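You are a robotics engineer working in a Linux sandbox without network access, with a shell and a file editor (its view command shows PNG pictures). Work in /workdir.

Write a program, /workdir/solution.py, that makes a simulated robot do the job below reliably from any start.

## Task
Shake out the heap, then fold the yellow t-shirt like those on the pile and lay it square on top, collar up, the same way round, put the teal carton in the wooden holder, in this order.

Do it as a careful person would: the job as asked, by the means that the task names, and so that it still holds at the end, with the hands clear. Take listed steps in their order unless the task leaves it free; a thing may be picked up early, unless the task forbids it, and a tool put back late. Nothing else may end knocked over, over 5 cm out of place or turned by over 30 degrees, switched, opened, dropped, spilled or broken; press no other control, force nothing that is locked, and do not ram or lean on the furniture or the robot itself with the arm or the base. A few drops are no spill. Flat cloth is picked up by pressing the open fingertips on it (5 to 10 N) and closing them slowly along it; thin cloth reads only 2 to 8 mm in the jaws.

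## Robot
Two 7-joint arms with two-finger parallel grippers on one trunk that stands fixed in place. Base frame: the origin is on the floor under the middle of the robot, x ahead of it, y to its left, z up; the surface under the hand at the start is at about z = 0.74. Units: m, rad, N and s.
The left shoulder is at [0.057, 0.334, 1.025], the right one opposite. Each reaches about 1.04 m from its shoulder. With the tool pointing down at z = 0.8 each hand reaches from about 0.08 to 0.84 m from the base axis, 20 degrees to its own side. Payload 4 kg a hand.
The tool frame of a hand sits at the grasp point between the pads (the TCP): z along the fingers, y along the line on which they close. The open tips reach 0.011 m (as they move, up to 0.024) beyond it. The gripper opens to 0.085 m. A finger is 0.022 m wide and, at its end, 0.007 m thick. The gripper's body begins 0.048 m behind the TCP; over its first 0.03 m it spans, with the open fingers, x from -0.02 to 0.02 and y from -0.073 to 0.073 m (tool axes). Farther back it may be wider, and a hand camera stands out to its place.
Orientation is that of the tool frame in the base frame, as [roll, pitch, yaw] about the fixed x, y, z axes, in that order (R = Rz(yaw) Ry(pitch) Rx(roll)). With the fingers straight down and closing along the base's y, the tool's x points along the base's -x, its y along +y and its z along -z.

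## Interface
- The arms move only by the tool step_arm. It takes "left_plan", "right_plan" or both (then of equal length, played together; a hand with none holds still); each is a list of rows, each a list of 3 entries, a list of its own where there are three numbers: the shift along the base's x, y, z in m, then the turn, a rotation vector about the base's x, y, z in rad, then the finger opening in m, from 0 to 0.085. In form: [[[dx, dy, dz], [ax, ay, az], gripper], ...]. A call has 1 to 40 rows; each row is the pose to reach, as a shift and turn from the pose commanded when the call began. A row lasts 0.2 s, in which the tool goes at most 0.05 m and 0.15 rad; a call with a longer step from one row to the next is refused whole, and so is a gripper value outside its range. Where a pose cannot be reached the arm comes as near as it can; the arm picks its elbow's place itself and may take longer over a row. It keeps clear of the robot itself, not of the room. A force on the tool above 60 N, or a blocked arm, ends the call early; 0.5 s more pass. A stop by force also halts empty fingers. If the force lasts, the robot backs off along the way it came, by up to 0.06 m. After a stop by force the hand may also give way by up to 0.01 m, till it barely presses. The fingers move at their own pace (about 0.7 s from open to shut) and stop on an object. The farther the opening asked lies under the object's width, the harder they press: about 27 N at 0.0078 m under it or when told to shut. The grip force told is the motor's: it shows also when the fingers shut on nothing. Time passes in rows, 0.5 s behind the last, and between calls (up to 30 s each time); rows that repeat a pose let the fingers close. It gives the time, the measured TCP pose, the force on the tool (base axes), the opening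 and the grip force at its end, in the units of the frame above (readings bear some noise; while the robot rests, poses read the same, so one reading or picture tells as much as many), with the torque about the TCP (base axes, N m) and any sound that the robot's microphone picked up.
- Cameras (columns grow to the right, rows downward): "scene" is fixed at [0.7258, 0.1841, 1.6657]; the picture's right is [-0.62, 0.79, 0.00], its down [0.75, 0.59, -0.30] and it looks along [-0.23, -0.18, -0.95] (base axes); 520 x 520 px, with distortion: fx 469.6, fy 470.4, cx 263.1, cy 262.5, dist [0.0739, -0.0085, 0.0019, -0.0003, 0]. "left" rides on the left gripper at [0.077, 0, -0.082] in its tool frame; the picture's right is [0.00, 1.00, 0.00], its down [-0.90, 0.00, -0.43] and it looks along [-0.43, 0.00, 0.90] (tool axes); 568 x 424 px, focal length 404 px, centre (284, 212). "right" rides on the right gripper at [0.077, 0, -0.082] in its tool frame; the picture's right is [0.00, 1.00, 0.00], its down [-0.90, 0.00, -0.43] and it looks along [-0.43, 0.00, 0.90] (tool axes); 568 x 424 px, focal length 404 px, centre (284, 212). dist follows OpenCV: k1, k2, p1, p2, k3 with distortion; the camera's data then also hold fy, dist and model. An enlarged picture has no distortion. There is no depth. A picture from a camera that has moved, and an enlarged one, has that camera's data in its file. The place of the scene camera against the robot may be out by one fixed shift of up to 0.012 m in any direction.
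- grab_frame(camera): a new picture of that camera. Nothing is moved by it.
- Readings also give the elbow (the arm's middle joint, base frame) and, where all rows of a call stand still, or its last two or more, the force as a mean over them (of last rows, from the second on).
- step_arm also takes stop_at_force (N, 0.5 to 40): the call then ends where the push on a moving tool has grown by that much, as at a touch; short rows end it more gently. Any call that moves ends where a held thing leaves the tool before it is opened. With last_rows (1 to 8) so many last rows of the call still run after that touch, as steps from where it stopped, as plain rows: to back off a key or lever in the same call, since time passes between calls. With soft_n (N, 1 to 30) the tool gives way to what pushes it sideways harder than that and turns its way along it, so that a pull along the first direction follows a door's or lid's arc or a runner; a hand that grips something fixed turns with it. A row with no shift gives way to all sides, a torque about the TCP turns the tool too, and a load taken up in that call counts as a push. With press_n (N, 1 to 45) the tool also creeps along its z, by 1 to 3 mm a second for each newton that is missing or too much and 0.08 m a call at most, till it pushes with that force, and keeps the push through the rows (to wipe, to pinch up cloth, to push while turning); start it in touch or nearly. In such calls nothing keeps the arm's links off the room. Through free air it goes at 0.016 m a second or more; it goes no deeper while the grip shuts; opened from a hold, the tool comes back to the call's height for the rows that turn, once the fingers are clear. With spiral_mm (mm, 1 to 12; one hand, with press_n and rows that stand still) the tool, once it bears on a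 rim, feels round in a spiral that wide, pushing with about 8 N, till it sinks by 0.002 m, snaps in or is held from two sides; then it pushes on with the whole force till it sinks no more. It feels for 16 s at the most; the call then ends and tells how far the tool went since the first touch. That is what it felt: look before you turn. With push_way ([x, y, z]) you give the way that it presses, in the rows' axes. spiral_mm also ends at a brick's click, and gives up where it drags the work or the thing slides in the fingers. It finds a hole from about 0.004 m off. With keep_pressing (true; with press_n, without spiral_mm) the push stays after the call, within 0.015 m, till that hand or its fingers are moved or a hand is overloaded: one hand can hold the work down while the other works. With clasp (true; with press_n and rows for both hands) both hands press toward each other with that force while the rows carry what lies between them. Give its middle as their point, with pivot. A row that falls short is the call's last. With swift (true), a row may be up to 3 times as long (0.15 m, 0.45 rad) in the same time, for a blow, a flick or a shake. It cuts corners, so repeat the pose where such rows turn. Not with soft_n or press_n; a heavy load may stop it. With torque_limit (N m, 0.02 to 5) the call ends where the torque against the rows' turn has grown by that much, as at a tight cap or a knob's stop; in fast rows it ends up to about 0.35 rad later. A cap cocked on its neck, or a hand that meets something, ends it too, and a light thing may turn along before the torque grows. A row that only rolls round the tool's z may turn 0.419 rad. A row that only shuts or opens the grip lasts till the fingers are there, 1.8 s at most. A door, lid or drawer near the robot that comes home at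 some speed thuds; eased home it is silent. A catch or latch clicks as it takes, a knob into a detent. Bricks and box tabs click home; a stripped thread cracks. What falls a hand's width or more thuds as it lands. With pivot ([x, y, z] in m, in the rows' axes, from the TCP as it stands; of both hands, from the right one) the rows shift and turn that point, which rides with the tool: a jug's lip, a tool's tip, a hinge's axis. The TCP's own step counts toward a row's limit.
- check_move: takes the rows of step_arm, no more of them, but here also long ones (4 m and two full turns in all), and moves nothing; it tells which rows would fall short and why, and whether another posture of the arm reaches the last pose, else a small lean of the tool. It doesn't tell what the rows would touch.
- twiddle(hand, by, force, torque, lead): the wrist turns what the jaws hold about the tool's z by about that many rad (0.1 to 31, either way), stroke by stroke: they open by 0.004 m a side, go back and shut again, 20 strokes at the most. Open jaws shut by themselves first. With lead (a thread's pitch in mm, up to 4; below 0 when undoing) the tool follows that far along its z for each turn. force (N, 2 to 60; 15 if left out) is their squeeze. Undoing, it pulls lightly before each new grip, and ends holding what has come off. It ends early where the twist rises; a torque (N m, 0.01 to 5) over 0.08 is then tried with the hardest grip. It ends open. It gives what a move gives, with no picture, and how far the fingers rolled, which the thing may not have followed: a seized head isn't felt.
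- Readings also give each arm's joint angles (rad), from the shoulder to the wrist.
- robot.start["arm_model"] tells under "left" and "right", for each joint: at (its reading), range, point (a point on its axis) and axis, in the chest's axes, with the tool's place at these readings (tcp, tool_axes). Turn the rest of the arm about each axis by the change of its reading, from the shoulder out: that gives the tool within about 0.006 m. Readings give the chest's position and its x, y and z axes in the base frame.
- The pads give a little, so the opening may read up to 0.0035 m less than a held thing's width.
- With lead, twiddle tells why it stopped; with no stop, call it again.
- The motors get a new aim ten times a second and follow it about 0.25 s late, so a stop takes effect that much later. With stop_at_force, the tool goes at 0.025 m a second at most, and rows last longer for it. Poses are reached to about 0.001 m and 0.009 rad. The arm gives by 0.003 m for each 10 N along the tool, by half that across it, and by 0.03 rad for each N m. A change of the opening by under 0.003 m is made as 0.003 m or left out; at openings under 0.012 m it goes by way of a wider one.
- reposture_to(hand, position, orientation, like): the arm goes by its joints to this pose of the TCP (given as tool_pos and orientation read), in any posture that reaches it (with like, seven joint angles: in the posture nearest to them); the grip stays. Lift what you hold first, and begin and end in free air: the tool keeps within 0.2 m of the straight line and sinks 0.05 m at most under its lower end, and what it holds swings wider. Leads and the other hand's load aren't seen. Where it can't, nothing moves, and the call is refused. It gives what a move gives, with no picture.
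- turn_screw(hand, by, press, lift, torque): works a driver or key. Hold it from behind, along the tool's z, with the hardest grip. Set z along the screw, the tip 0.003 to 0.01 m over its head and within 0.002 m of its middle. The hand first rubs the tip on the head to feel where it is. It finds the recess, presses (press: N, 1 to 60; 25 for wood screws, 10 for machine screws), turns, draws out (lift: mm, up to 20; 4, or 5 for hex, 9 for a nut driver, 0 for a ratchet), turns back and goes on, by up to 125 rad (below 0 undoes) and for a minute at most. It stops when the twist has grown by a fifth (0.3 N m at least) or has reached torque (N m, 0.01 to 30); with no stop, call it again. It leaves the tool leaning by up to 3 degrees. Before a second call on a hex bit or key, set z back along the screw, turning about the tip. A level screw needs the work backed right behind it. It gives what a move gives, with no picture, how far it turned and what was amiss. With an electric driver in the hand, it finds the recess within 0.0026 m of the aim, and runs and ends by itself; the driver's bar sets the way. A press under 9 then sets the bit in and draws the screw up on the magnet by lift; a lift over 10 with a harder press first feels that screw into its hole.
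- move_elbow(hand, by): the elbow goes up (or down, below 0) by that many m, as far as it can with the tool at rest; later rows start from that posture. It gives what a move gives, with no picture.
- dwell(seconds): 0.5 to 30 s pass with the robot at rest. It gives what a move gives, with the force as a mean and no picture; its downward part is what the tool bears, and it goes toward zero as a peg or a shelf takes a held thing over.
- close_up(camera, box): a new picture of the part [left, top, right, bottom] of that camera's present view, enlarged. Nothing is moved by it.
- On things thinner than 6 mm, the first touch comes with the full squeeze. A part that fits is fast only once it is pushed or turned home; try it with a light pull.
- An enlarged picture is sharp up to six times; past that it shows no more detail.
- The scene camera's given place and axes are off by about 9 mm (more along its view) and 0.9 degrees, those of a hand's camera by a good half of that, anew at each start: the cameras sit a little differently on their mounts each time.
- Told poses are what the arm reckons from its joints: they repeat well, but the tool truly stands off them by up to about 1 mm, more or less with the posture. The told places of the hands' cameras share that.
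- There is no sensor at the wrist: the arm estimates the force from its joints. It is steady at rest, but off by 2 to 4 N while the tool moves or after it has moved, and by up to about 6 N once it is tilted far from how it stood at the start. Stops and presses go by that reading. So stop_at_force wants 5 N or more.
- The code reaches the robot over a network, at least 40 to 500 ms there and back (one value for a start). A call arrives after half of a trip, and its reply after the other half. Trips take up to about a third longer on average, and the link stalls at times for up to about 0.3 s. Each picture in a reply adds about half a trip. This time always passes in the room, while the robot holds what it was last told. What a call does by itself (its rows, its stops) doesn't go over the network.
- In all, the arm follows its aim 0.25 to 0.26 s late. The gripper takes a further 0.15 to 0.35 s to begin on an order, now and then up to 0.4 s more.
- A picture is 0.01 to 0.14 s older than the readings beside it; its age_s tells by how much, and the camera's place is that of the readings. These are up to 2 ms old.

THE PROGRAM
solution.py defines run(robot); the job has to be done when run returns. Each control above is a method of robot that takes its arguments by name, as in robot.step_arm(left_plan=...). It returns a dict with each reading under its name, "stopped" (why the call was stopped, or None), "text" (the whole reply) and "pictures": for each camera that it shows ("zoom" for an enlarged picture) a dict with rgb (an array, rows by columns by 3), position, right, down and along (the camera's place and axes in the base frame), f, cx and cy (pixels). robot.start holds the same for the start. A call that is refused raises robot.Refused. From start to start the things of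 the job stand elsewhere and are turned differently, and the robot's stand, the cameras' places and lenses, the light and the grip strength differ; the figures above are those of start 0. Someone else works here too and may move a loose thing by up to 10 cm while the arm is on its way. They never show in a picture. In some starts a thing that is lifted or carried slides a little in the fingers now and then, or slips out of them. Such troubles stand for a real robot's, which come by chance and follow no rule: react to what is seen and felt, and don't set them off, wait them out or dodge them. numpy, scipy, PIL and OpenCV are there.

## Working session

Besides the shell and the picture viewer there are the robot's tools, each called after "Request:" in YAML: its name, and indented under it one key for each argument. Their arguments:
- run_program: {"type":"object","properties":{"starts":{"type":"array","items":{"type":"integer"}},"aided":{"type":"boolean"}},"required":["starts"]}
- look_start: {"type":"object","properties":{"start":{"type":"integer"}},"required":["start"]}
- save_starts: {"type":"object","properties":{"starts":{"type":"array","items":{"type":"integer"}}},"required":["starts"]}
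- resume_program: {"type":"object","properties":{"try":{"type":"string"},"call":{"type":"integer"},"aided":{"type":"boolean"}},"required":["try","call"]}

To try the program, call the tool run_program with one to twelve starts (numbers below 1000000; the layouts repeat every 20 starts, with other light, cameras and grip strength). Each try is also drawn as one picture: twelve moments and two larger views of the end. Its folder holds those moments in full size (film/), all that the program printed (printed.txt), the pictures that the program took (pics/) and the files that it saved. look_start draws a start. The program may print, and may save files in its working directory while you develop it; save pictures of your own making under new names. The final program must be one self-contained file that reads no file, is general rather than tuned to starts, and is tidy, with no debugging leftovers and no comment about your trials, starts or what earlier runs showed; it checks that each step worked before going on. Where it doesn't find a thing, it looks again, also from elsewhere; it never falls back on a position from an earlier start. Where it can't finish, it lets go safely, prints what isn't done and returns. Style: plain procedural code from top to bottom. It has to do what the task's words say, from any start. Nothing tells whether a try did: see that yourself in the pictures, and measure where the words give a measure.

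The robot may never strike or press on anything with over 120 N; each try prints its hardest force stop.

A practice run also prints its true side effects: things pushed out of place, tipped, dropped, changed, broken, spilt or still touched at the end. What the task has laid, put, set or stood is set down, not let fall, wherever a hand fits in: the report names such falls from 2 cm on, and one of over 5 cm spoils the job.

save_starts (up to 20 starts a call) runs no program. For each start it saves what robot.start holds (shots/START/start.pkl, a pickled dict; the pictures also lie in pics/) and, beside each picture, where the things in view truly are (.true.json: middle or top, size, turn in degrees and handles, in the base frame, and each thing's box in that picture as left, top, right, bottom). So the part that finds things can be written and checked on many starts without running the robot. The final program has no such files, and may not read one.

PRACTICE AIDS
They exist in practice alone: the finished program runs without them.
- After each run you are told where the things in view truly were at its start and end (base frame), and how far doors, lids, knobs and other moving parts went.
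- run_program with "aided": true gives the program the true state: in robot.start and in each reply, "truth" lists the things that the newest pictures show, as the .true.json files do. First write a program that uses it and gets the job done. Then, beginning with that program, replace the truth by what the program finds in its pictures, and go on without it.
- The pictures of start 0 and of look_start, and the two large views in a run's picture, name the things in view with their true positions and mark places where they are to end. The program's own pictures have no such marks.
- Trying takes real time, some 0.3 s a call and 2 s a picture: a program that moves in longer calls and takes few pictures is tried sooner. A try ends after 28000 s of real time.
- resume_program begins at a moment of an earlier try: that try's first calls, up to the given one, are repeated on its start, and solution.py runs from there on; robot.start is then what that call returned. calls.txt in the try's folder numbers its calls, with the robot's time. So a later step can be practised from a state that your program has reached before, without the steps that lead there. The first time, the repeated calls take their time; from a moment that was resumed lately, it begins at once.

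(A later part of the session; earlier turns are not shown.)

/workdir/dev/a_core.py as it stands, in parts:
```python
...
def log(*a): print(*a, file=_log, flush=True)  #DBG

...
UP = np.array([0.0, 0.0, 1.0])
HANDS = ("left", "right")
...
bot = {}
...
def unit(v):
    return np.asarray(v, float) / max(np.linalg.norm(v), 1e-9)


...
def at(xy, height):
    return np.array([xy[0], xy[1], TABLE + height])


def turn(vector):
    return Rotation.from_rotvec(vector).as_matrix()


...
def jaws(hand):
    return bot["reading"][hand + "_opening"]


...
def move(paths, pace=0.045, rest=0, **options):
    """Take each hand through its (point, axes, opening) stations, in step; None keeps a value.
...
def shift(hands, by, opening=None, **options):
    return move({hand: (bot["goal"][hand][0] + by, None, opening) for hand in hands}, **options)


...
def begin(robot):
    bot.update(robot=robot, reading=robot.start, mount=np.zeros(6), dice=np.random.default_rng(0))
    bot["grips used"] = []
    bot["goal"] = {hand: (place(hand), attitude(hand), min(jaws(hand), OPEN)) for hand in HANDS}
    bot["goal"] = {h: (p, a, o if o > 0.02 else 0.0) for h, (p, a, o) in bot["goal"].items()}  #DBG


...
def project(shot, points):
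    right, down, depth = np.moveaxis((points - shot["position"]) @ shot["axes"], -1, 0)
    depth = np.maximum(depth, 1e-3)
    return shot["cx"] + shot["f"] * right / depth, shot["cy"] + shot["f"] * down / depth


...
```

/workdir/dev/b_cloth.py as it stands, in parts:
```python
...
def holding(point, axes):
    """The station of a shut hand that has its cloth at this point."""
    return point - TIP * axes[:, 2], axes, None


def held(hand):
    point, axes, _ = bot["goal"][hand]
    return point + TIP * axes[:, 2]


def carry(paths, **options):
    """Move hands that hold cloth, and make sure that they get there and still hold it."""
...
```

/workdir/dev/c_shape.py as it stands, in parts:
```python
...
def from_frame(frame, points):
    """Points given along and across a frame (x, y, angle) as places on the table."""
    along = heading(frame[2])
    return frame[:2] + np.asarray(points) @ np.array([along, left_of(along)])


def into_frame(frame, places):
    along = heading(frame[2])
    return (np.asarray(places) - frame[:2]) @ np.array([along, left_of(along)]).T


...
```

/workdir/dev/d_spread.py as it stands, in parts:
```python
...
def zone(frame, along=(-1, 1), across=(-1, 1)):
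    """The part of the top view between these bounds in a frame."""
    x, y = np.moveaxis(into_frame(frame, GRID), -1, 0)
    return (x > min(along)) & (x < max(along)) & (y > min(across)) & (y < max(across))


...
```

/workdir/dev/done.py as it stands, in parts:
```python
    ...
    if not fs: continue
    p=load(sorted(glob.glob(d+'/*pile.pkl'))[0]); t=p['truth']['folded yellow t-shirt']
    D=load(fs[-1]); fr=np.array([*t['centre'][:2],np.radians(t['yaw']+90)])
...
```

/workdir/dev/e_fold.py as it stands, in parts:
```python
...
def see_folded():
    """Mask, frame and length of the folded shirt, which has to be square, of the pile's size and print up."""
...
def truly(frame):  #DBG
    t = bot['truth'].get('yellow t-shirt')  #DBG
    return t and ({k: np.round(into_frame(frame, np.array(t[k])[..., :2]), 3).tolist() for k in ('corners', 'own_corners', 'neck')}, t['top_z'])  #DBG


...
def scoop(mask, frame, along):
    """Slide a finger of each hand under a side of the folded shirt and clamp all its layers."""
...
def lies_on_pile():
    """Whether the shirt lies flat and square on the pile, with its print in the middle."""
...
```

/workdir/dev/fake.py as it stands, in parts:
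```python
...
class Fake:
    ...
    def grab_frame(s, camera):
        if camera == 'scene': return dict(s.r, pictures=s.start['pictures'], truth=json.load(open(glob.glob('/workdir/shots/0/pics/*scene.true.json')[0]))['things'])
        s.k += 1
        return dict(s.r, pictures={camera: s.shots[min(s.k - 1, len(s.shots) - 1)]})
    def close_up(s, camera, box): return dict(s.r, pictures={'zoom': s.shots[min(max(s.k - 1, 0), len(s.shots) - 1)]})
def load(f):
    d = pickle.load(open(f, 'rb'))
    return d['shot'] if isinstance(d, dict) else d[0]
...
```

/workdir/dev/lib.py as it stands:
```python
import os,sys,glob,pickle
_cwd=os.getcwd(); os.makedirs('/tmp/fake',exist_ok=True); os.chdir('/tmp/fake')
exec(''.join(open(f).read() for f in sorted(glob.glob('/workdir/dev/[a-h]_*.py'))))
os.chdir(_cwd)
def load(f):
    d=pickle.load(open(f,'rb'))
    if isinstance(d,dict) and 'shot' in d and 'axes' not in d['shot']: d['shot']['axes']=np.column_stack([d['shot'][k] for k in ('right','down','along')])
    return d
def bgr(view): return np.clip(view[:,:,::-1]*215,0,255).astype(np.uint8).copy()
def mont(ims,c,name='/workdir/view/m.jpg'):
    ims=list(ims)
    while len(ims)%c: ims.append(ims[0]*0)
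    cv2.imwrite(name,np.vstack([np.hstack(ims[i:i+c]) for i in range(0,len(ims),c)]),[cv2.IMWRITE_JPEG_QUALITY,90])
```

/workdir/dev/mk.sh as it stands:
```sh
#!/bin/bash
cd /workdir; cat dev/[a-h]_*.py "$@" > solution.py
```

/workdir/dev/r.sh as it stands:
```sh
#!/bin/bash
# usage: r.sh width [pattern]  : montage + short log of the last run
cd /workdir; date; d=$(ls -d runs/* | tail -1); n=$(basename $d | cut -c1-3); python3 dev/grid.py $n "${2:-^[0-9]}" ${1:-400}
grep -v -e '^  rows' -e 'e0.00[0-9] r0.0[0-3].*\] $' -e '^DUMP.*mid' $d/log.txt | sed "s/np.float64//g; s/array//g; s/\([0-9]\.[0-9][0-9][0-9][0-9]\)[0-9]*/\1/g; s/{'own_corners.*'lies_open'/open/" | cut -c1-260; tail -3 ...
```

View /workdir/view/m.jpg

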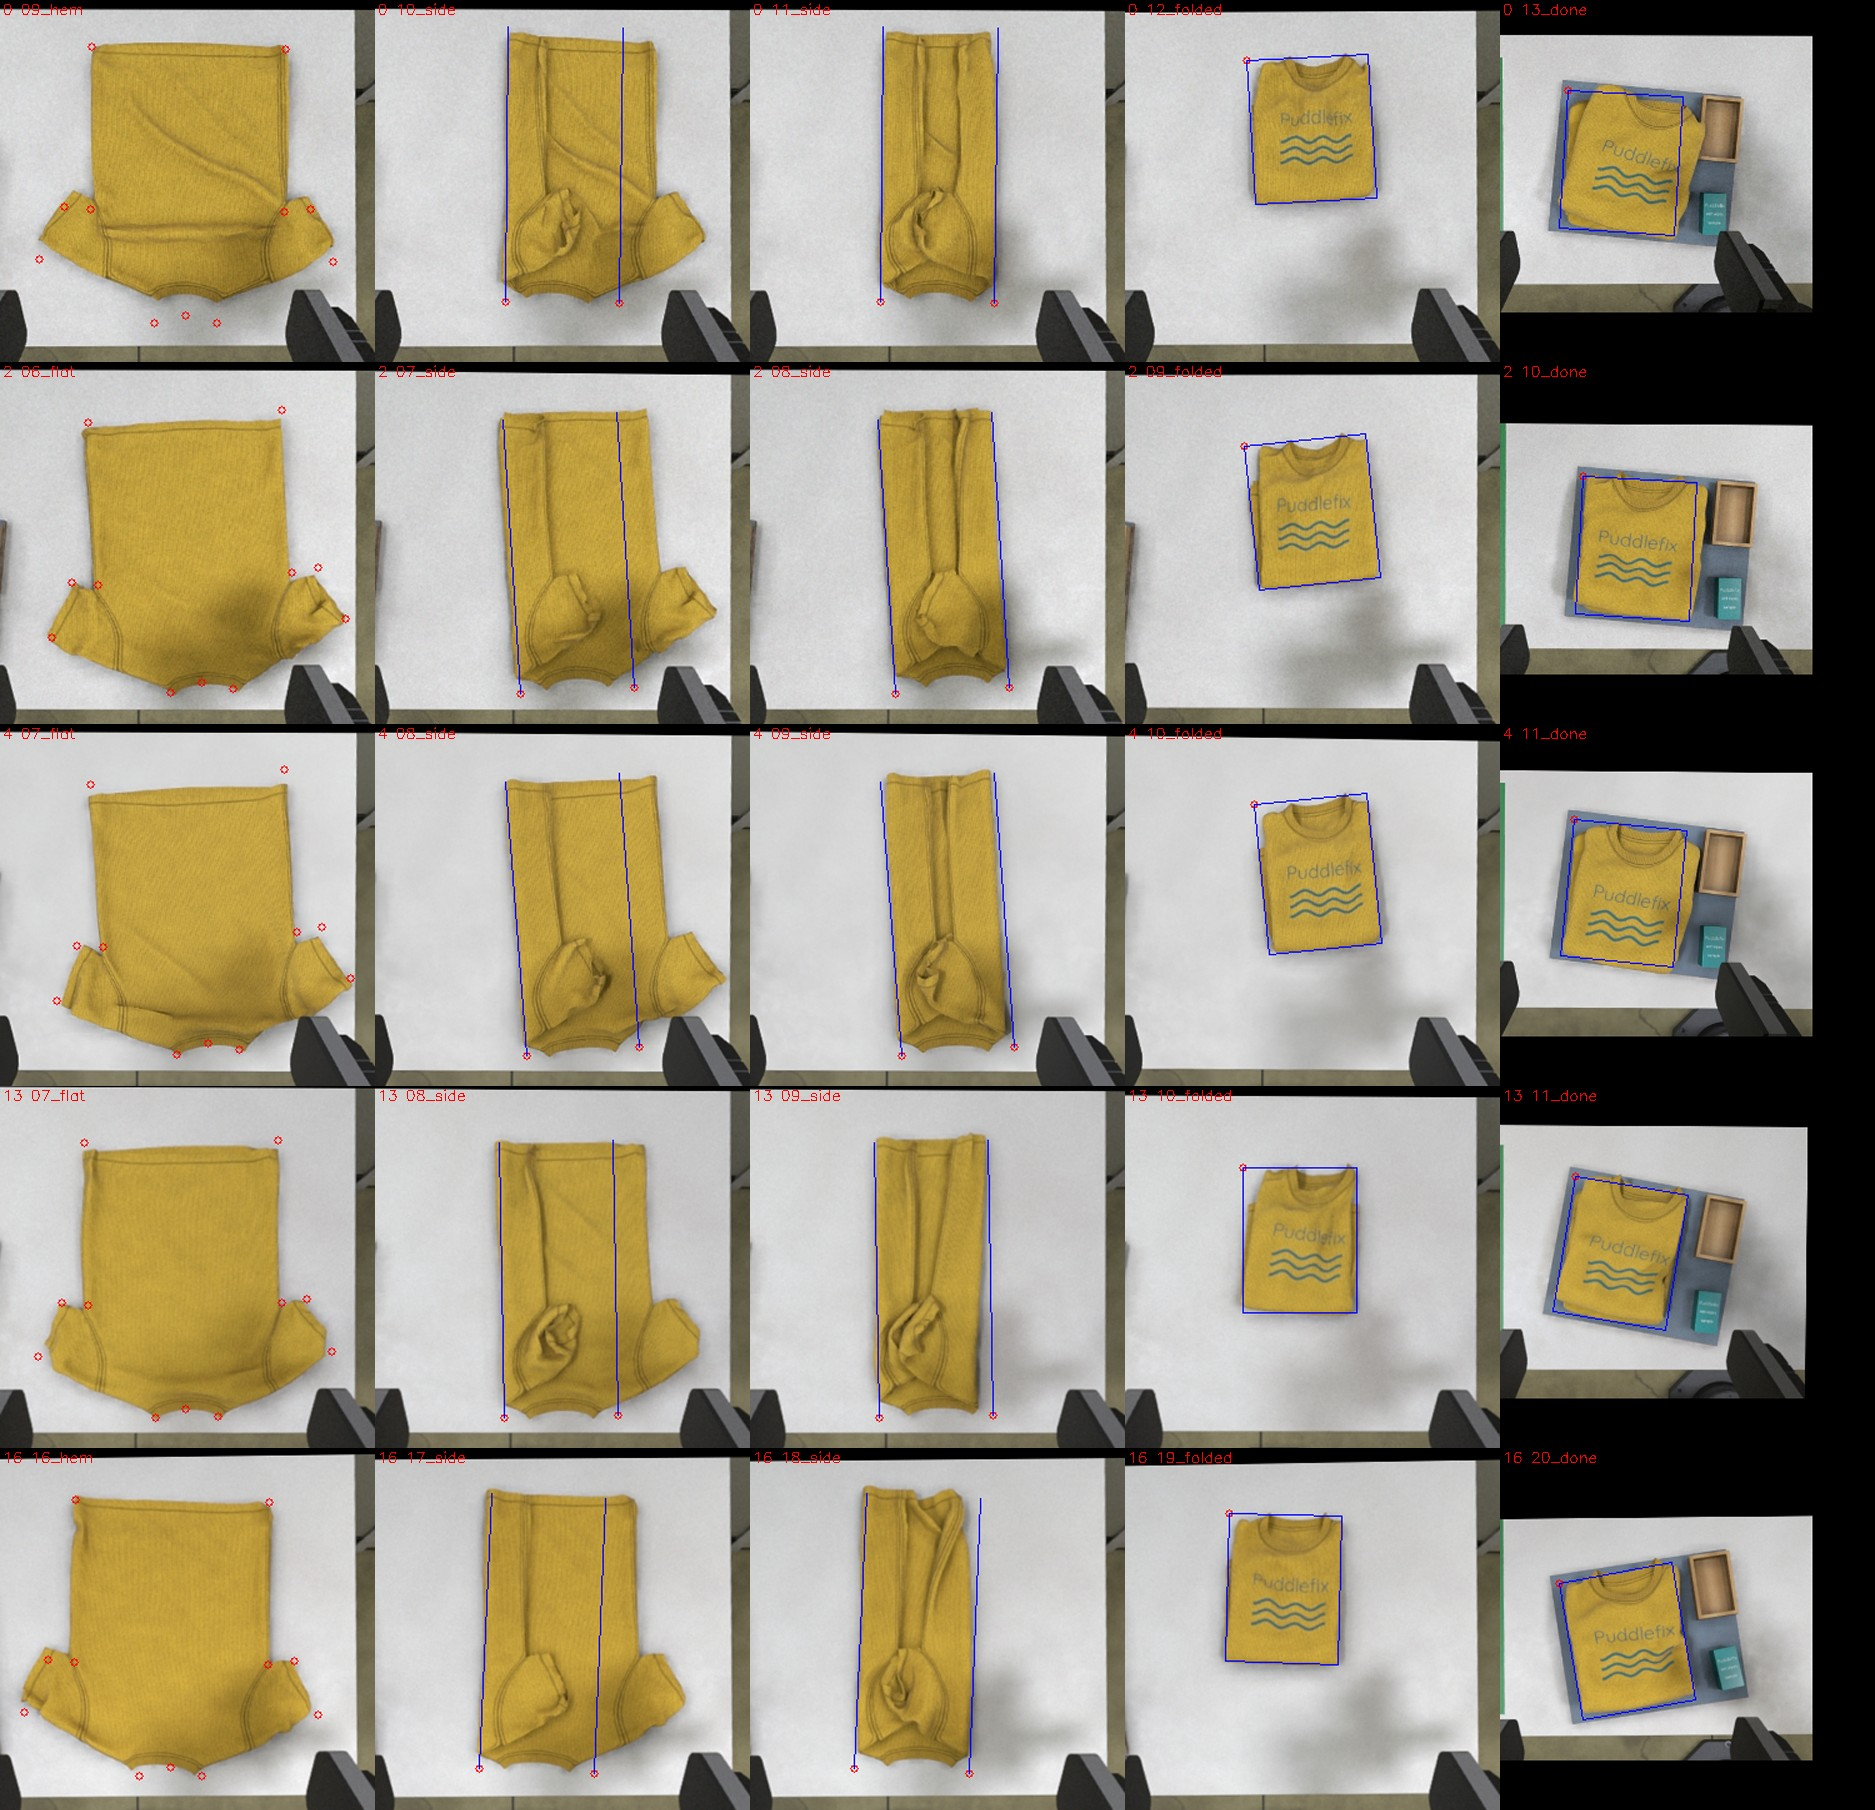

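```bash
cd /workdir; for s in 0 4; do grep -A16 HOLDS runs/031_start$s/log.txt | grep -v -e rows -e HOLDS | cut -c1-78; grep -e CAL -e PILE runs/031_start$s/log.txt | cut -c1-140; done;  grep -B3 -A3 "\.[0-9] s grab" runs/031_start0/calls.txt | sed -n '/^1[3-9][0-9]/p' | tr '\n' ';' | sed 's/ s step_arm//g'; grep -B2 "DUMP.*folded" runs/031_start0/log.txt | cut -c1-60
```

```text
  l t=307.8 w37 [ 0.691 -0.004  0.993] e0.002 r0.00 0.0052 [0.4, 2.4, 2.1] [-0
  r t=307.8 w37 [ 0.699 -0.165  0.989] e0.003 r0.00 0.006 [0.8, 0.7, -4.3] [-0
  l t=312.9 w59 [0.517 0.535 0.994] e0.002 r0.00 0.0052 [0.5, 2.0, 1.1] [-1.7,
  r t=312.9 w59 [0.506 0.375 0.988] e0.003 r0.00 0.006 [-0.2, 0.0, -3.1] [0.7,
  l t=318.0 w65 [0.686 0.525 0.818] e0.006 r0.01 0.0056 [1.1, 1.5, 5.3] [-1.0,
  r t=318.0 w65 [0.677 0.364 0.816] e0.004 r0.01 0.006 [2.0, 0.3, 3.0] [0.6, 1
  l t=320.1 w29 [0.687 0.524 0.82 ] e0.007 r0.01 0.03 [0.1, 0.0, 3.7] [-1.0, 1
  r t=320.1 w29 [0.678 0.363 0.818] e0.006 r0.02 0.0304 [1.9, -0.5, 0.3] [0.6,
  l t=322.3 w20 [0.656 0.564 0.895] e0.002 r0.00 0.0304 [0.6, 2.7, 0.8] [-1.1,
  r t=322.3 w20 [0.64  0.328 0.89 ] e0.003 r0.01 0.03 [-0.2, -0.3, -1.5] [0.5,
posture right 328.7 [-0.026, 0.276, 0.033, 1.597, -0.021, 1.122, 0.066]
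CAL [ 2.5  0.8 -1.7 -4.3 -2.7 -1.8] 824 527
PILE (array([ 0.66043574,  0.44697273, -0.0624189 ]), np.float64(0.22181718165613068), np.float64(0.18364167935374742)) 0.03999999999999997 
  l t=332.3 w40 [ 0.659 -0.02   0.996] e0.004 r0.01 0.0065 [-1.0, -0.9, -1.8] 
  r t=332.3 w40 [ 0.676 -0.172  1.   ] e0.001 r0.01 0.0041 [2.1, -0.8, 0.1] [-
  l t=337.5 w53 [0.513 0.534 0.996] e0.004 r0.00 0.0065 [-2.2, -2.1, -2.4] [-1
  r t=337.5 w53 [0.499 0.382 1.001] e0.001 r0.01 0.0041 [2.1, -3.8, 1.7] [0.7,
  l t=342.7 w60 [0.681 0.518 0.819] e0.002 r0.00 0.0065 [-0.5, -1.3, 0.9] [-1.
  r t=342.7 w60 [0.667 0.365 0.823] e0.002 r0.01 0.0041 [2.0, -3.0, 1.9] [0.6,
  l t=344.4 w15 [0.681 0.517 0.818] e0.003 r0.00 0.0308 [-1.6, -0.5, 1.2] [-1.
  r t=344.4 w15 [0.667 0.365 0.822] e0.001 r0.01 0.0305 [1.1, -2.4, 3.2] [0.6,
  l t=346.6 w15 [0.652 0.559 0.897] e0.004 r0.01 0.0305 [-1.4, -0.9, -2.5] [-1
  r t=346.6 w15 [0.631 0.33  0.902] e0.001 r0.01 0.03 [1.8, -0.6, -0.7] [0.5, 
posture right 353.6 [-0.063, 0.274, -0.014, 1.6, -0.005, 1.117, 0.051]
CAL [ 3.2  2.2  0.5 -0.7  5.7 11.2] 1104 855
PILE (array([ 0.64985257,  0.44298995, -0.09725265]), np.float64(0.2200285473189496), np.float64(0.18157695170925303)) 0.047999999999999966 
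131 322.3;132 328.7 s reposture_to;133 330.9;134 331.1 s grab_frame;135 332.6;136 332.8 s grab_frame;137 334.5;138 334.7 s grab_frame;139 335.1 s grab_frame;140 337.8;141 338.0 s grab_frame;142 339.3;143 341.2;144 342.7;148 350.0;149 352.0;150 355.4;151 355.6 s grab_frame;152 357.3;153 357.5 s grab_frame;154 359.8;155 360.0 s grab_frame;156 362.0;157 362.2 s grab_frame;158 364.2;  l t=294.0 w4 [ 0.556 -0.039  1.25 ] e0.001 r0.00 0.0852 [2
  r t=294.0 w4 [ 0.518 -0.351  1.028] e0.003 r0.01 0.0852 [0
DUMP 12_folded {'own_corners': [[0.838, -0.035, 0.748], [0.8
```

```bash
cd /workdir; grep -n " 29[0-9]\.[0-9] s" runs/031_start0/calls.txt; cat > dev/e28.py <<'EOF'

def snap(name):
    r = bot['robot'].grab_frame(camera='scene')
    bot['truth'] = {t['name']: t for t in r['truth']}
    log(name, truly(bot['pile'][0]))
    s = r['pictures']['scene']
    s = {**s, 'axes': np.column_stack([s[k] for k in ('right', 'down', 'along')])}
    u, v = project(s, at(bot['pile'][0], 0.06))
    z = bot['robot'].close_up(camera='scene', box=[int(u - 100), int(v - 100), int(u + 100), int(v + 100)])
    bot['n'] = bot.get('n', 0) + 1
    cv2.imwrite('%02d_%s.png' % (bot['n'], name), list(z['pictures'].values())[0]['rgb'][:, :, ::-1])


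def carry_to_pile(mask, frame, length):
    pile, _, _, top = bot["pile"]
    scoop(mask, frame, length / 2 - 0.095)
    holds = {hand: into_frame(frame, held(hand)[:2]) for hand in HANDS}
    attitudes = {hand: turn(-frame[2] * UP) @ bot["goal"][hand][1] for hand in HANDS}
    log('HOLDS', holds, length, [jaws(h) for h in HANDS])  #DBG

    def stations(frame, path):
        return {hand: [holding(at(from_frame(frame, holds[hand] - [back, 0]), height),
                               turn(frame[2] * UP) @ turn([0, -pitch, 0]) @ attitudes[hand])
                       for back, height, pitch in path] for hand in HANDS}

    carry(stations(frame, [(0.02, 0.07, 0.3), (0.07, 0.15, 0.6), (0.12, top + 0.205, 0.6)]), pace=0.025)
    carry(stations(pile, [(0.17, top + 0.205, 0.6)]), pace=0.03, rest=2)
    carry(stations(pile, [(0.17, top + 0.155, 0.6), (0.125, top + 0.125, 0.6), (0.045, top + 0.085, 0.6),
                          (-0.005, top + 0.058, 0.55), (0.007, top + 0.02, 0.1)]), pace=0.015)
    snap('laid')
    move({hand: (None, None, 0.03) for hand in HANDS})
    snap('open')
    move({hand: [(point + np.append(-0.05 * unit(axes[:2, 2]), height), None, None) for height in (0.01,)]
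          for hand, (point, axes, _) in bot["goal"].items()}, pace=0.02)
    snap('out')
    shift(HANDS, 0.07 * UP, pace=0.02)
    snap('up')


def run(robot):
    begin(robot)
    bot['mount'] = np.array([2.5, 0.8, -1.7, -4.3, -2.7, -1.8]) / 1000
    bot['pile'] = np.array([0.6604, 0.447, -0.0624]), 0.2218, 0.1836, 0.04
    bot['board'] = zone(bot['pile'][0], (-0.15, 0.15), (-0.2, 1))
    carry_to_pile(*see_folded())
    log(lies_on_pile())
EOF
bash dev/mk.sh dev/e28.py
```

```text
118:118 290.0 s step_arm
119:119 291.3 s step_arm
120:120 294.0 s step_arm
121:121 294.2 s grab_frame
122:122 297.7 s step_arm
123:123 299.1 s step_arm
```

Request:
resume_program:
  try: "031_start0"
  call: 121
  aided: true

```text
start 0: the program crashed; ended at 320 s after 12 calls; force stops 0; side effects: promo tee is still touched; picture: runs/036_start0/film.png
truly, at the start (base frame, m): yellow t-shirt middle [0.678, 0.07, 0.775], its own corners (two of the hem, then the upper outer ends) [[0.722, 0.063, 0.741], [0.672, 0.043, 0.742], [0.562, 0.061, 0.741], [0.718, 0.128, 0.741]], the middle of its top edge [0.649, 0.071, 0.796], 18% lying open; teal carton middle [0.574, 0.291, 0.763], turned -92.0 degrees; wooden holder top [0.719, 0.277, 0.753], turned -96.0 degrees; folded yellow t-shirt middle [0.66, 0.446, 0.78], turned -95.0 degrees; pile board middle [0.661, 0.405, 0.753], turned -96.0 degrees; folded yellow t-shirt middle [0.67, 0.445, 0.759], turned -97.0 degrees
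truly, at the end (base frame, m): yellow t-shirt middle [0.659, 0.445, 0.803], its own corners (two of the hem, then the upper outer ends) [[0.718, 0.487, 0.796], [0.708, 0.412, 0.796], [0.682, 0.438, 0.797], [0.681, 0.43, 0.814]], the middle of its top edge [0.767, 0.427, 0.792], 27% lying open; teal carton middle [0.574, 0.291, 0.763], turned -92.0 degrees; wooden holder top [0.719, 0.277, 0.753], turned -96.0 degrees; pile board middle [0.661, 0.405, 0.753], turned -96.0 degrees; folded yellow t-shirt middle [0.66, 0.446, 0.78], turned -95.0 degrees; folded yellow t-shirt middle [0.67, 0.445, 0.759], turned -97.0 degrees; blue towel middle [0.66, 0.935, 0.761], its own corners [[0.749, 0.958, 0.757], [0.669, 0.914, 0.743], [0.701, 0.835, 0.743], [0.62, 1.032, 0.743]], 27% lying open
Traceback (most recent call last):
  File "solution.py", line 1327, in run
    carry_to_pile(*see_folded())
    ~~~~~~~~~~~~~^^^^^^^^^^^^^^^
  File "solution.py", line 1312, in carry_to_pile
    snap('laid')
    ~~~~^^^^^^^^
  File "solution.py", line 1291, in snap
    z = bot['robot'].close_up(camera='scene', box=[int(u - 100), int(v - 100), int(u + 100), int(v + 100)])
Refused: 578 is not a number from 0 to 520
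```

```bash
cd /workdir; bash dev/r.sh 500 'laid|open|out|up' | grep -v "stopped in" | sed "s/'own_corners.*'neck/ 'neck/"
```

```text
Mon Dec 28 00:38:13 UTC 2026
DUMP 01_folded open: 0.29, 'top_z': 0.777}
FOLDED [ 0.7942 -0.0782  0.0384] 0.2312 0.1917 0.9153 -0.0038 ({'corners': [[-0.114, 0.097], [-0.112, -0.086], [0.102, -0.096], [0.104, 0.074]],  'neck': [0.105, -0.016]}, 0.777)
HOLDS {'left': ([0.0376, 0.0665]), 'right': ([ 0.0388, -0.0697])} 0.2312 [0.0068, 0.006]
laid ({'corners': [[-0.096, -0.086], [0.093, -0.107], [0.104, 0.082], [-0.078, 0.097]],  'neck': [0.108, -0.013]}, 0.833)
130 314.2 s step_arm
Refused: 578 is not a number from 0 to 520Traceback (most recent call last):
  File "/workdir/dev/grid.py", line 14, in <module>
    n=max(map(len,rows)); per=max(1,2000//(n*w))
ValueError: max() iterable argument is empty
```

View /workdir/view/m.jpg

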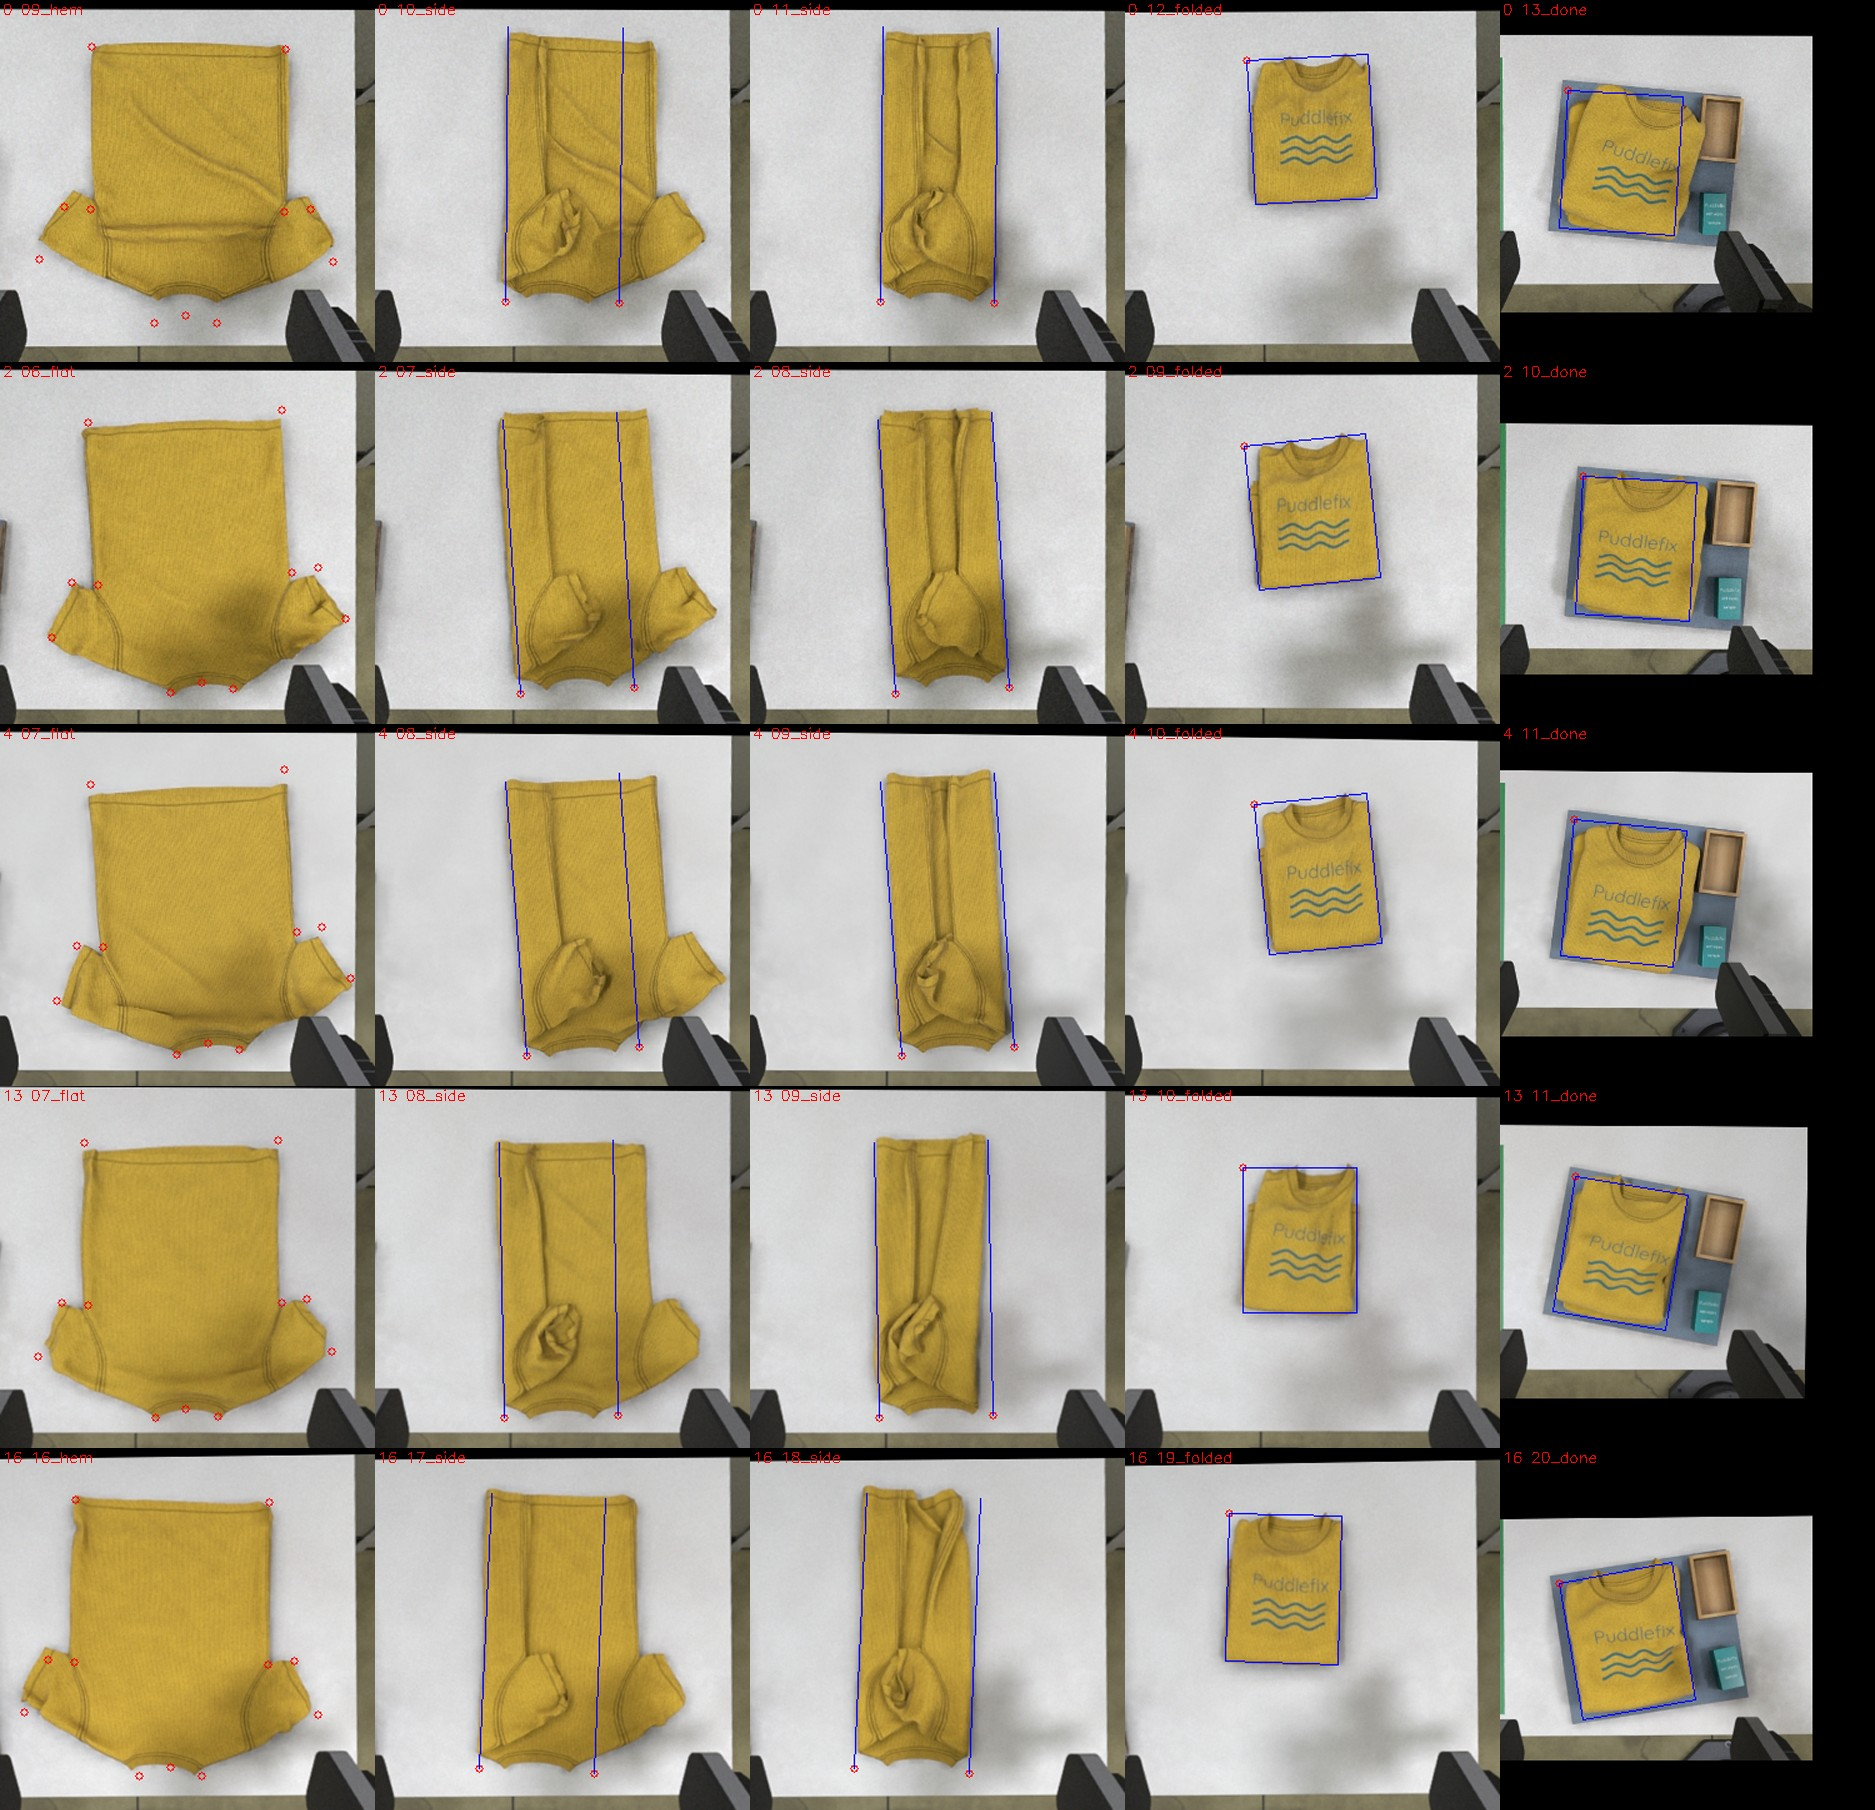

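```bash
cd /workdir; python3 - <<'EOF'
s=open('/workdir/dev/e28.py').read()
a=s.index("    s = r['pictures']['scene']"); b=s.index("def carry_to_pile")
s=s[:a]+'''    bot['n'] = bot.get('n', 0) + 1
    cv2.imwrite('%02d_%s.png' % (bot['n'], name), np.vstack([bot['robot'].grab_frame(camera=h)['pictures'][h]['rgb'][:, :, ::-1] for h in HANDS]))


'''+s[b:]
open('/workdir/dev/e28.py','w').write(s)
EOF
bash dev/mk.sh dev/e28.py; rm view/m.jpg
```

```text
(no output)
```

Request:
resume_program:
  try: "031_start0"
  call: 121
  aided: true

```text
start 0: the program ran to its end; ended at 340 s after 30 calls; force stops 0; side effects: none; picture: runs/037_start0/film.png
truly, at the start (base frame, m): yellow t-shirt middle [0.678, 0.07, 0.775], its own corners (two of the hem, then the upper outer ends) [[0.722, 0.063, 0.741], [0.672, 0.043, 0.742], [0.562, 0.061, 0.741], [0.718, 0.128, 0.741]], the middle of its top edge [0.649, 0.071, 0.796], 18% lying open; teal carton middle [0.574, 0.291, 0.763], turned -92.0 degrees; wooden holder top [0.719, 0.277, 0.753], turned -96.0 degrees; folded yellow t-shirt middle [0.66, 0.446, 0.78], turned -95.0 degrees; pile board middle [0.661, 0.405, 0.753], turned -96.0 degrees; folded yellow t-shirt middle [0.67, 0.445, 0.759], turned -97.0 degrees
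truly, at the end (base frame, m): yellow t-shirt middle [0.646, 0.429, 0.804], its own corners (two of the hem, then the upper outer ends) [[0.719, 0.457, 0.799], [0.682, 0.381, 0.796], [0.663, 0.414, 0.798], [0.665, 0.41, 0.815]], the middle of its top edge [0.756, 0.392, 0.792], 29% lying open; teal carton middle [0.574, 0.291, 0.763], turned -92.0 degrees; wooden holder top [0.719, 0.277, 0.753], turned -96.0 degrees; folded yellow t-shirt middle [0.659, 0.447, 0.78], turned -95.0 degrees; folded yellow t-shirt middle [0.67, 0.445, 0.759], turned -97.0 degrees; pile board middle [0.661, 0.405, 0.753], turned -96.0 degrees
```

```bash
cd /workdir; bash dev/r.sh 500 | grep -v "stopped in" | sed "s/'own_corners.*'neck/ 'neck/"; python3 - <<'EOF'
import cv2,glob,numpy as np
d=sorted(glob.glob('/workdir/runs/*'))[-1]
ims=[cv2.imread(glob.glob(d+f'/*_{n}.png')[0]) for n in ('laid','open','out','up')]
cv2.imwrite('/workdir/view/m.jpg',cv2.resize(np.hstack(ims),None,fx=0.7,fy=0.7))
EOF
```

```text
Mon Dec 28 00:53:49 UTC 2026
DUMP 01_folded open: 0.29, 'top_z': 0.777}
FOLDED [ 0.7942 -0.0792  0.0356] 0.2314 0.1925 0.9090 -0.0034 ({'corners': [[-0.114, 0.097], [-0.111, -0.086], [0.102, -0.095], [0.103, 0.076]],  'neck': [0.105, -0.015]}, 0.777
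HOLDS {'left': ([0.0375, 0.0675]), 'right': ([ 0.0389, -0.0686])} 0.2314 [0.0076, 0.0056]
laid ({'corners': [[-0.095, -0.086], [0.094, -0.103], [0.104, 0.083], [-0.078, 0.096]],  'neck': [0.108, -0.012]}, 0.833)
open ({'corners': [[-0.098, -0.087], [0.097, -0.108], [0.103, 0.084], [-0.08, 0.096]],  'neck': [0.111, -0.015]}, 0.833)
out ({'corners': [[-0.129, -0.081], [0.073, -0.135], [0.113, 0.043], [-0.076, 0.094]],  'neck': [0.099, -0.049]}, 0.827)
up ({'corners': [[-0.129, -0.081], [0.069, -0.134], [0.113, 0.043], [-0.076, 0.094]],  'neck': [0.099, -0.049]}, 0.826)
posture right 335.3 [-0.049, 0.272, 0.009, 1.6, -0.016, 1.117, 0.066]
DUMP 06_done open: 0.29, 'top_z': 0.826}
DONE beyond 0.040 print -0.038 -0.019 height 0.036 ({'corners': [[-0.129, -0.081], [0.069, -0.134], [0.113, 0.043], [-0.076, 0.094]],  'neck': [0.099, -0.049]}, 0.826)
False
149 337.5 s grab_frame
```

View /workdir/view/m.jpg

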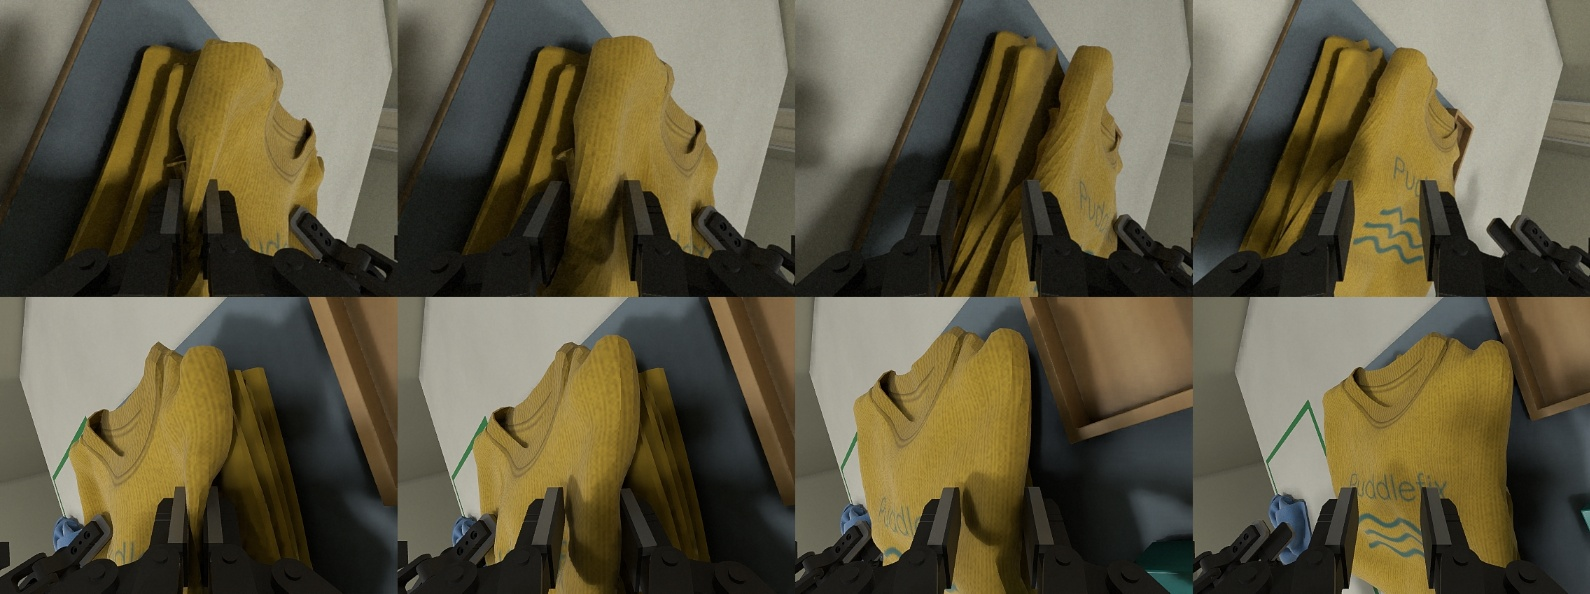

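```bash
cd /workdir; python3 - <<'EOF'
s=open('/workdir/dev/e28.py').read()
a=s.index("    carry(stations(pile, [(0.17, top + 0.155"); b=s.index("def run(robot)")
s=s[:a]+'''    carry(stations(pile, [(0.17, top + 0.155, 0.6), (0.125, top + 0.125, 0.6), (0.055, top + 0.085, 0.6),
                          (0.014, top + 0.055, 0.55), (0.002, top + 0.02, 0.15)]), pace=0.015)
    snap('laid')
    shift(HANDS, 0.014 * UP, 0.062, rest=2)
    snap('open')
    move({hand: (point - 0.04 * axes[:, 2], None, None) for hand, (point, axes, _) in bot["goal"].items()}, pace=0.015)
    snap('out')
    shift(HANDS, 0.05 * UP)
    snap('up')


'''+s[b:].replace("0.1836, 0.04","0.1836, 0.045")
open('/workdir/dev/e28.py','w').write(s)
open('/workdir/dev/four.py','w').write('''import cv2,glob,numpy as np
d=sorted(glob.glob('/workdir/runs/*'))[-1]
ims=[cv2.imread(glob.glob(d+f'/*_{n}.png')[0]) for n in ('laid','open','out','up')]
a=cv2.resize(np.hstack(ims),None,fx=0.6,fy=0.6)
b=cv2.imread('/workdir/view/m.jpg'); b=cv2.resize(b,None,fx=a.shape[0]/b.shape[0],fy=a.shape[0]/b.shape[0])
cv2.imwrite('/workdir/view/m.jpg',np.hstack([a,b[:a.shape[0]]]))
''')
s=open('/workdir/dev/done.py').read()
s=s.replace("p=load(sorted(glob.glob(d+'/*pile.pkl'))[0]); t=p['truth']['folded yellow t-shirt']","t=load((sorted(glob.glob(d+'/*pile.pkl')) or sorted(glob.glob('/workdir/runs/031_start'+d.split('start')[1]+'/*pile.pkl')))[0])['truth']['folded yellow t-shirt']")
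open('/workdir/dev/done.py','w').write(s)
EOF
bash dev/mk.sh dev/e28.py; rm view/m.jpg
```

```text
(no output)
```

Request:
resume_program:
  try: "031_start0"
  call: 121
  aided: true

```text
start 0: the program ran to its end; ended at 339 s after 30 calls; force stops 0; side effects: none; picture: runs/038_start0/film.png
truly, at the start (base frame, m): yellow t-shirt middle [0.678, 0.07, 0.775], its own corners (two of the hem, then the upper outer ends) [[0.722, 0.063, 0.741], [0.672, 0.043, 0.742], [0.562, 0.061, 0.741], [0.718, 0.128, 0.741]], the middle of its top edge [0.649, 0.071, 0.796], 18% lying open; teal carton middle [0.574, 0.291, 0.763], turned -92.0 degrees; wooden holder top [0.719, 0.277, 0.753], turned -96.0 degrees; folded yellow t-shirt middle [0.66, 0.446, 0.78], turned -95.0 degrees; pile board middle [0.661, 0.405, 0.753], turned -96.0 degrees; folded yellow t-shirt middle [0.67, 0.445, 0.759], turned -97.0 degrees
truly, at the end (base frame, m): yellow t-shirt middle [0.652, 0.446, 0.806], its own corners (two of the hem, then the upper outer ends) [[0.715, 0.487, 0.799], [0.697, 0.416, 0.796], [0.667, 0.44, 0.799], [0.671, 0.432, 0.815]], the middle of its top edge [0.757, 0.427, 0.792], 28% lying open; teal carton middle [0.574, 0.291, 0.763], turned -92.0 degrees; wooden holder top [0.719, 0.277, 0.753], turned -96.0 degrees; folded yellow t-shirt middle [0.66, 0.446, 0.78], turned -95.0 degrees; folded yellow t-shirt middle [0.67, 0.445, 0.759], turned -97.0 degrees; pile board middle [0.661, 0.405, 0.753], turned -96.0 degrees
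```

```bash
cd /workdir; bash dev/r.sh 500 | grep -v "stopped in" | sed "s/'own_corners.*'neck/ 'neck/"; python3 dev/done.py 038; python3 dev/four.py; python3 -c "
exec(open('/workdir/dev/lib.py').read())
t=load(glob.glob('/workdir/runs/038_start0/*done.pkl')[0])['truth']
print(t['yellow t-shirt']); print(load(glob.glob('/workdir/runs/031_start0/*pile.pkl')[0])['truth']['folded yellow t-shirt'])"
```

```text
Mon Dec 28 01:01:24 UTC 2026
DUMP 01_folded open: 0.29, 'top_z': 0.777}
FOLDED [ 0.7942 -0.0792  0.0356] 0.2314 0.1925 0.9090 -0.0034 ({'corners': [[-0.114, 0.097], [-0.111, -0.086], [0.102, -0.095], [0.103, 0.076]],  'neck': [0.105, -0.015]}, 0.777
HOLDS {'left': ([0.0375, 0.0675]), 'right': ([ 0.0389, -0.0686])} 0.2314 [0.0076, 0.0056]
laid ({'corners': [[-0.103, -0.087], [0.096, -0.104], [0.104, 0.075], [-0.091, 0.097]],  'neck': [0.098, -0.013]}, 0.831)
open ({'corners': [[-0.106, -0.087], [0.097, -0.104], [0.106, 0.077], [-0.092, 0.096]],  'neck': [0.098, -0.014]}, 0.829)
out ({'corners': [[-0.106, -0.087], [0.097, -0.104], [0.106, 0.077], [-0.092, 0.096]],  'neck': [0.098, -0.014]}, 0.831)
up ({'corners': [[-0.106, -0.087], [0.097, -0.104], [0.106, 0.077], [-0.092, 0.096]],  'neck': [0.098, -0.014]}, 0.831)
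posture right 334.4 [-0.026, 0.274, 0.035, 1.599, -0.024, 1.119, 0.068]
DUMP 06_done open: 0.28, 'top_z': 0.831}
DONE beyond 0.013 print -0.030 -0.006 height 0.034 ({'corners': [[-0.106, -0.087], [0.097, -0.104], [0.106, 0.077], [-0.092, 0.096]],  'neck': [0.098, -0.014]}, 0.831)
True
149 336.6 s grab_frame
0 pile err [0.    0.001] 0.02 [0.222 0.184 0.045] x [-0.104 -0.094  0.1    0.104] y [-0.101 -0.088  0.08   0.095] neck [ 0.098 -0.01 ] 0.831
{'name': 'yellow t-shirt', 'centre': [0.652, 0.446, 0.806], 'corners': [[0.549, 0.367, 0.811], [0.751, 0.337, 0.798], [0.771, 0.517, 0.807], [0.575, 0.549, 0.792]], 'top_z': 0.831, 'own_corners': [[0.715, 0.487, 0.799], [0.697, 0.416, 0.796], [0.667, 0.44, 0.799], [0.671, 0.432, 0.815]], 'lies_open': 0.28, 'neck': [0.757, 0.427, 0.792]}
{'name': 'folded yellow t-shirt', 'centre': [0.66, 0.446, 0.78], 'size': [0.189, 0.229, 0.021], 'yaw': -95.0, 'tilt': 0, 'foot_top_z': [0.77, 0.791]}
```

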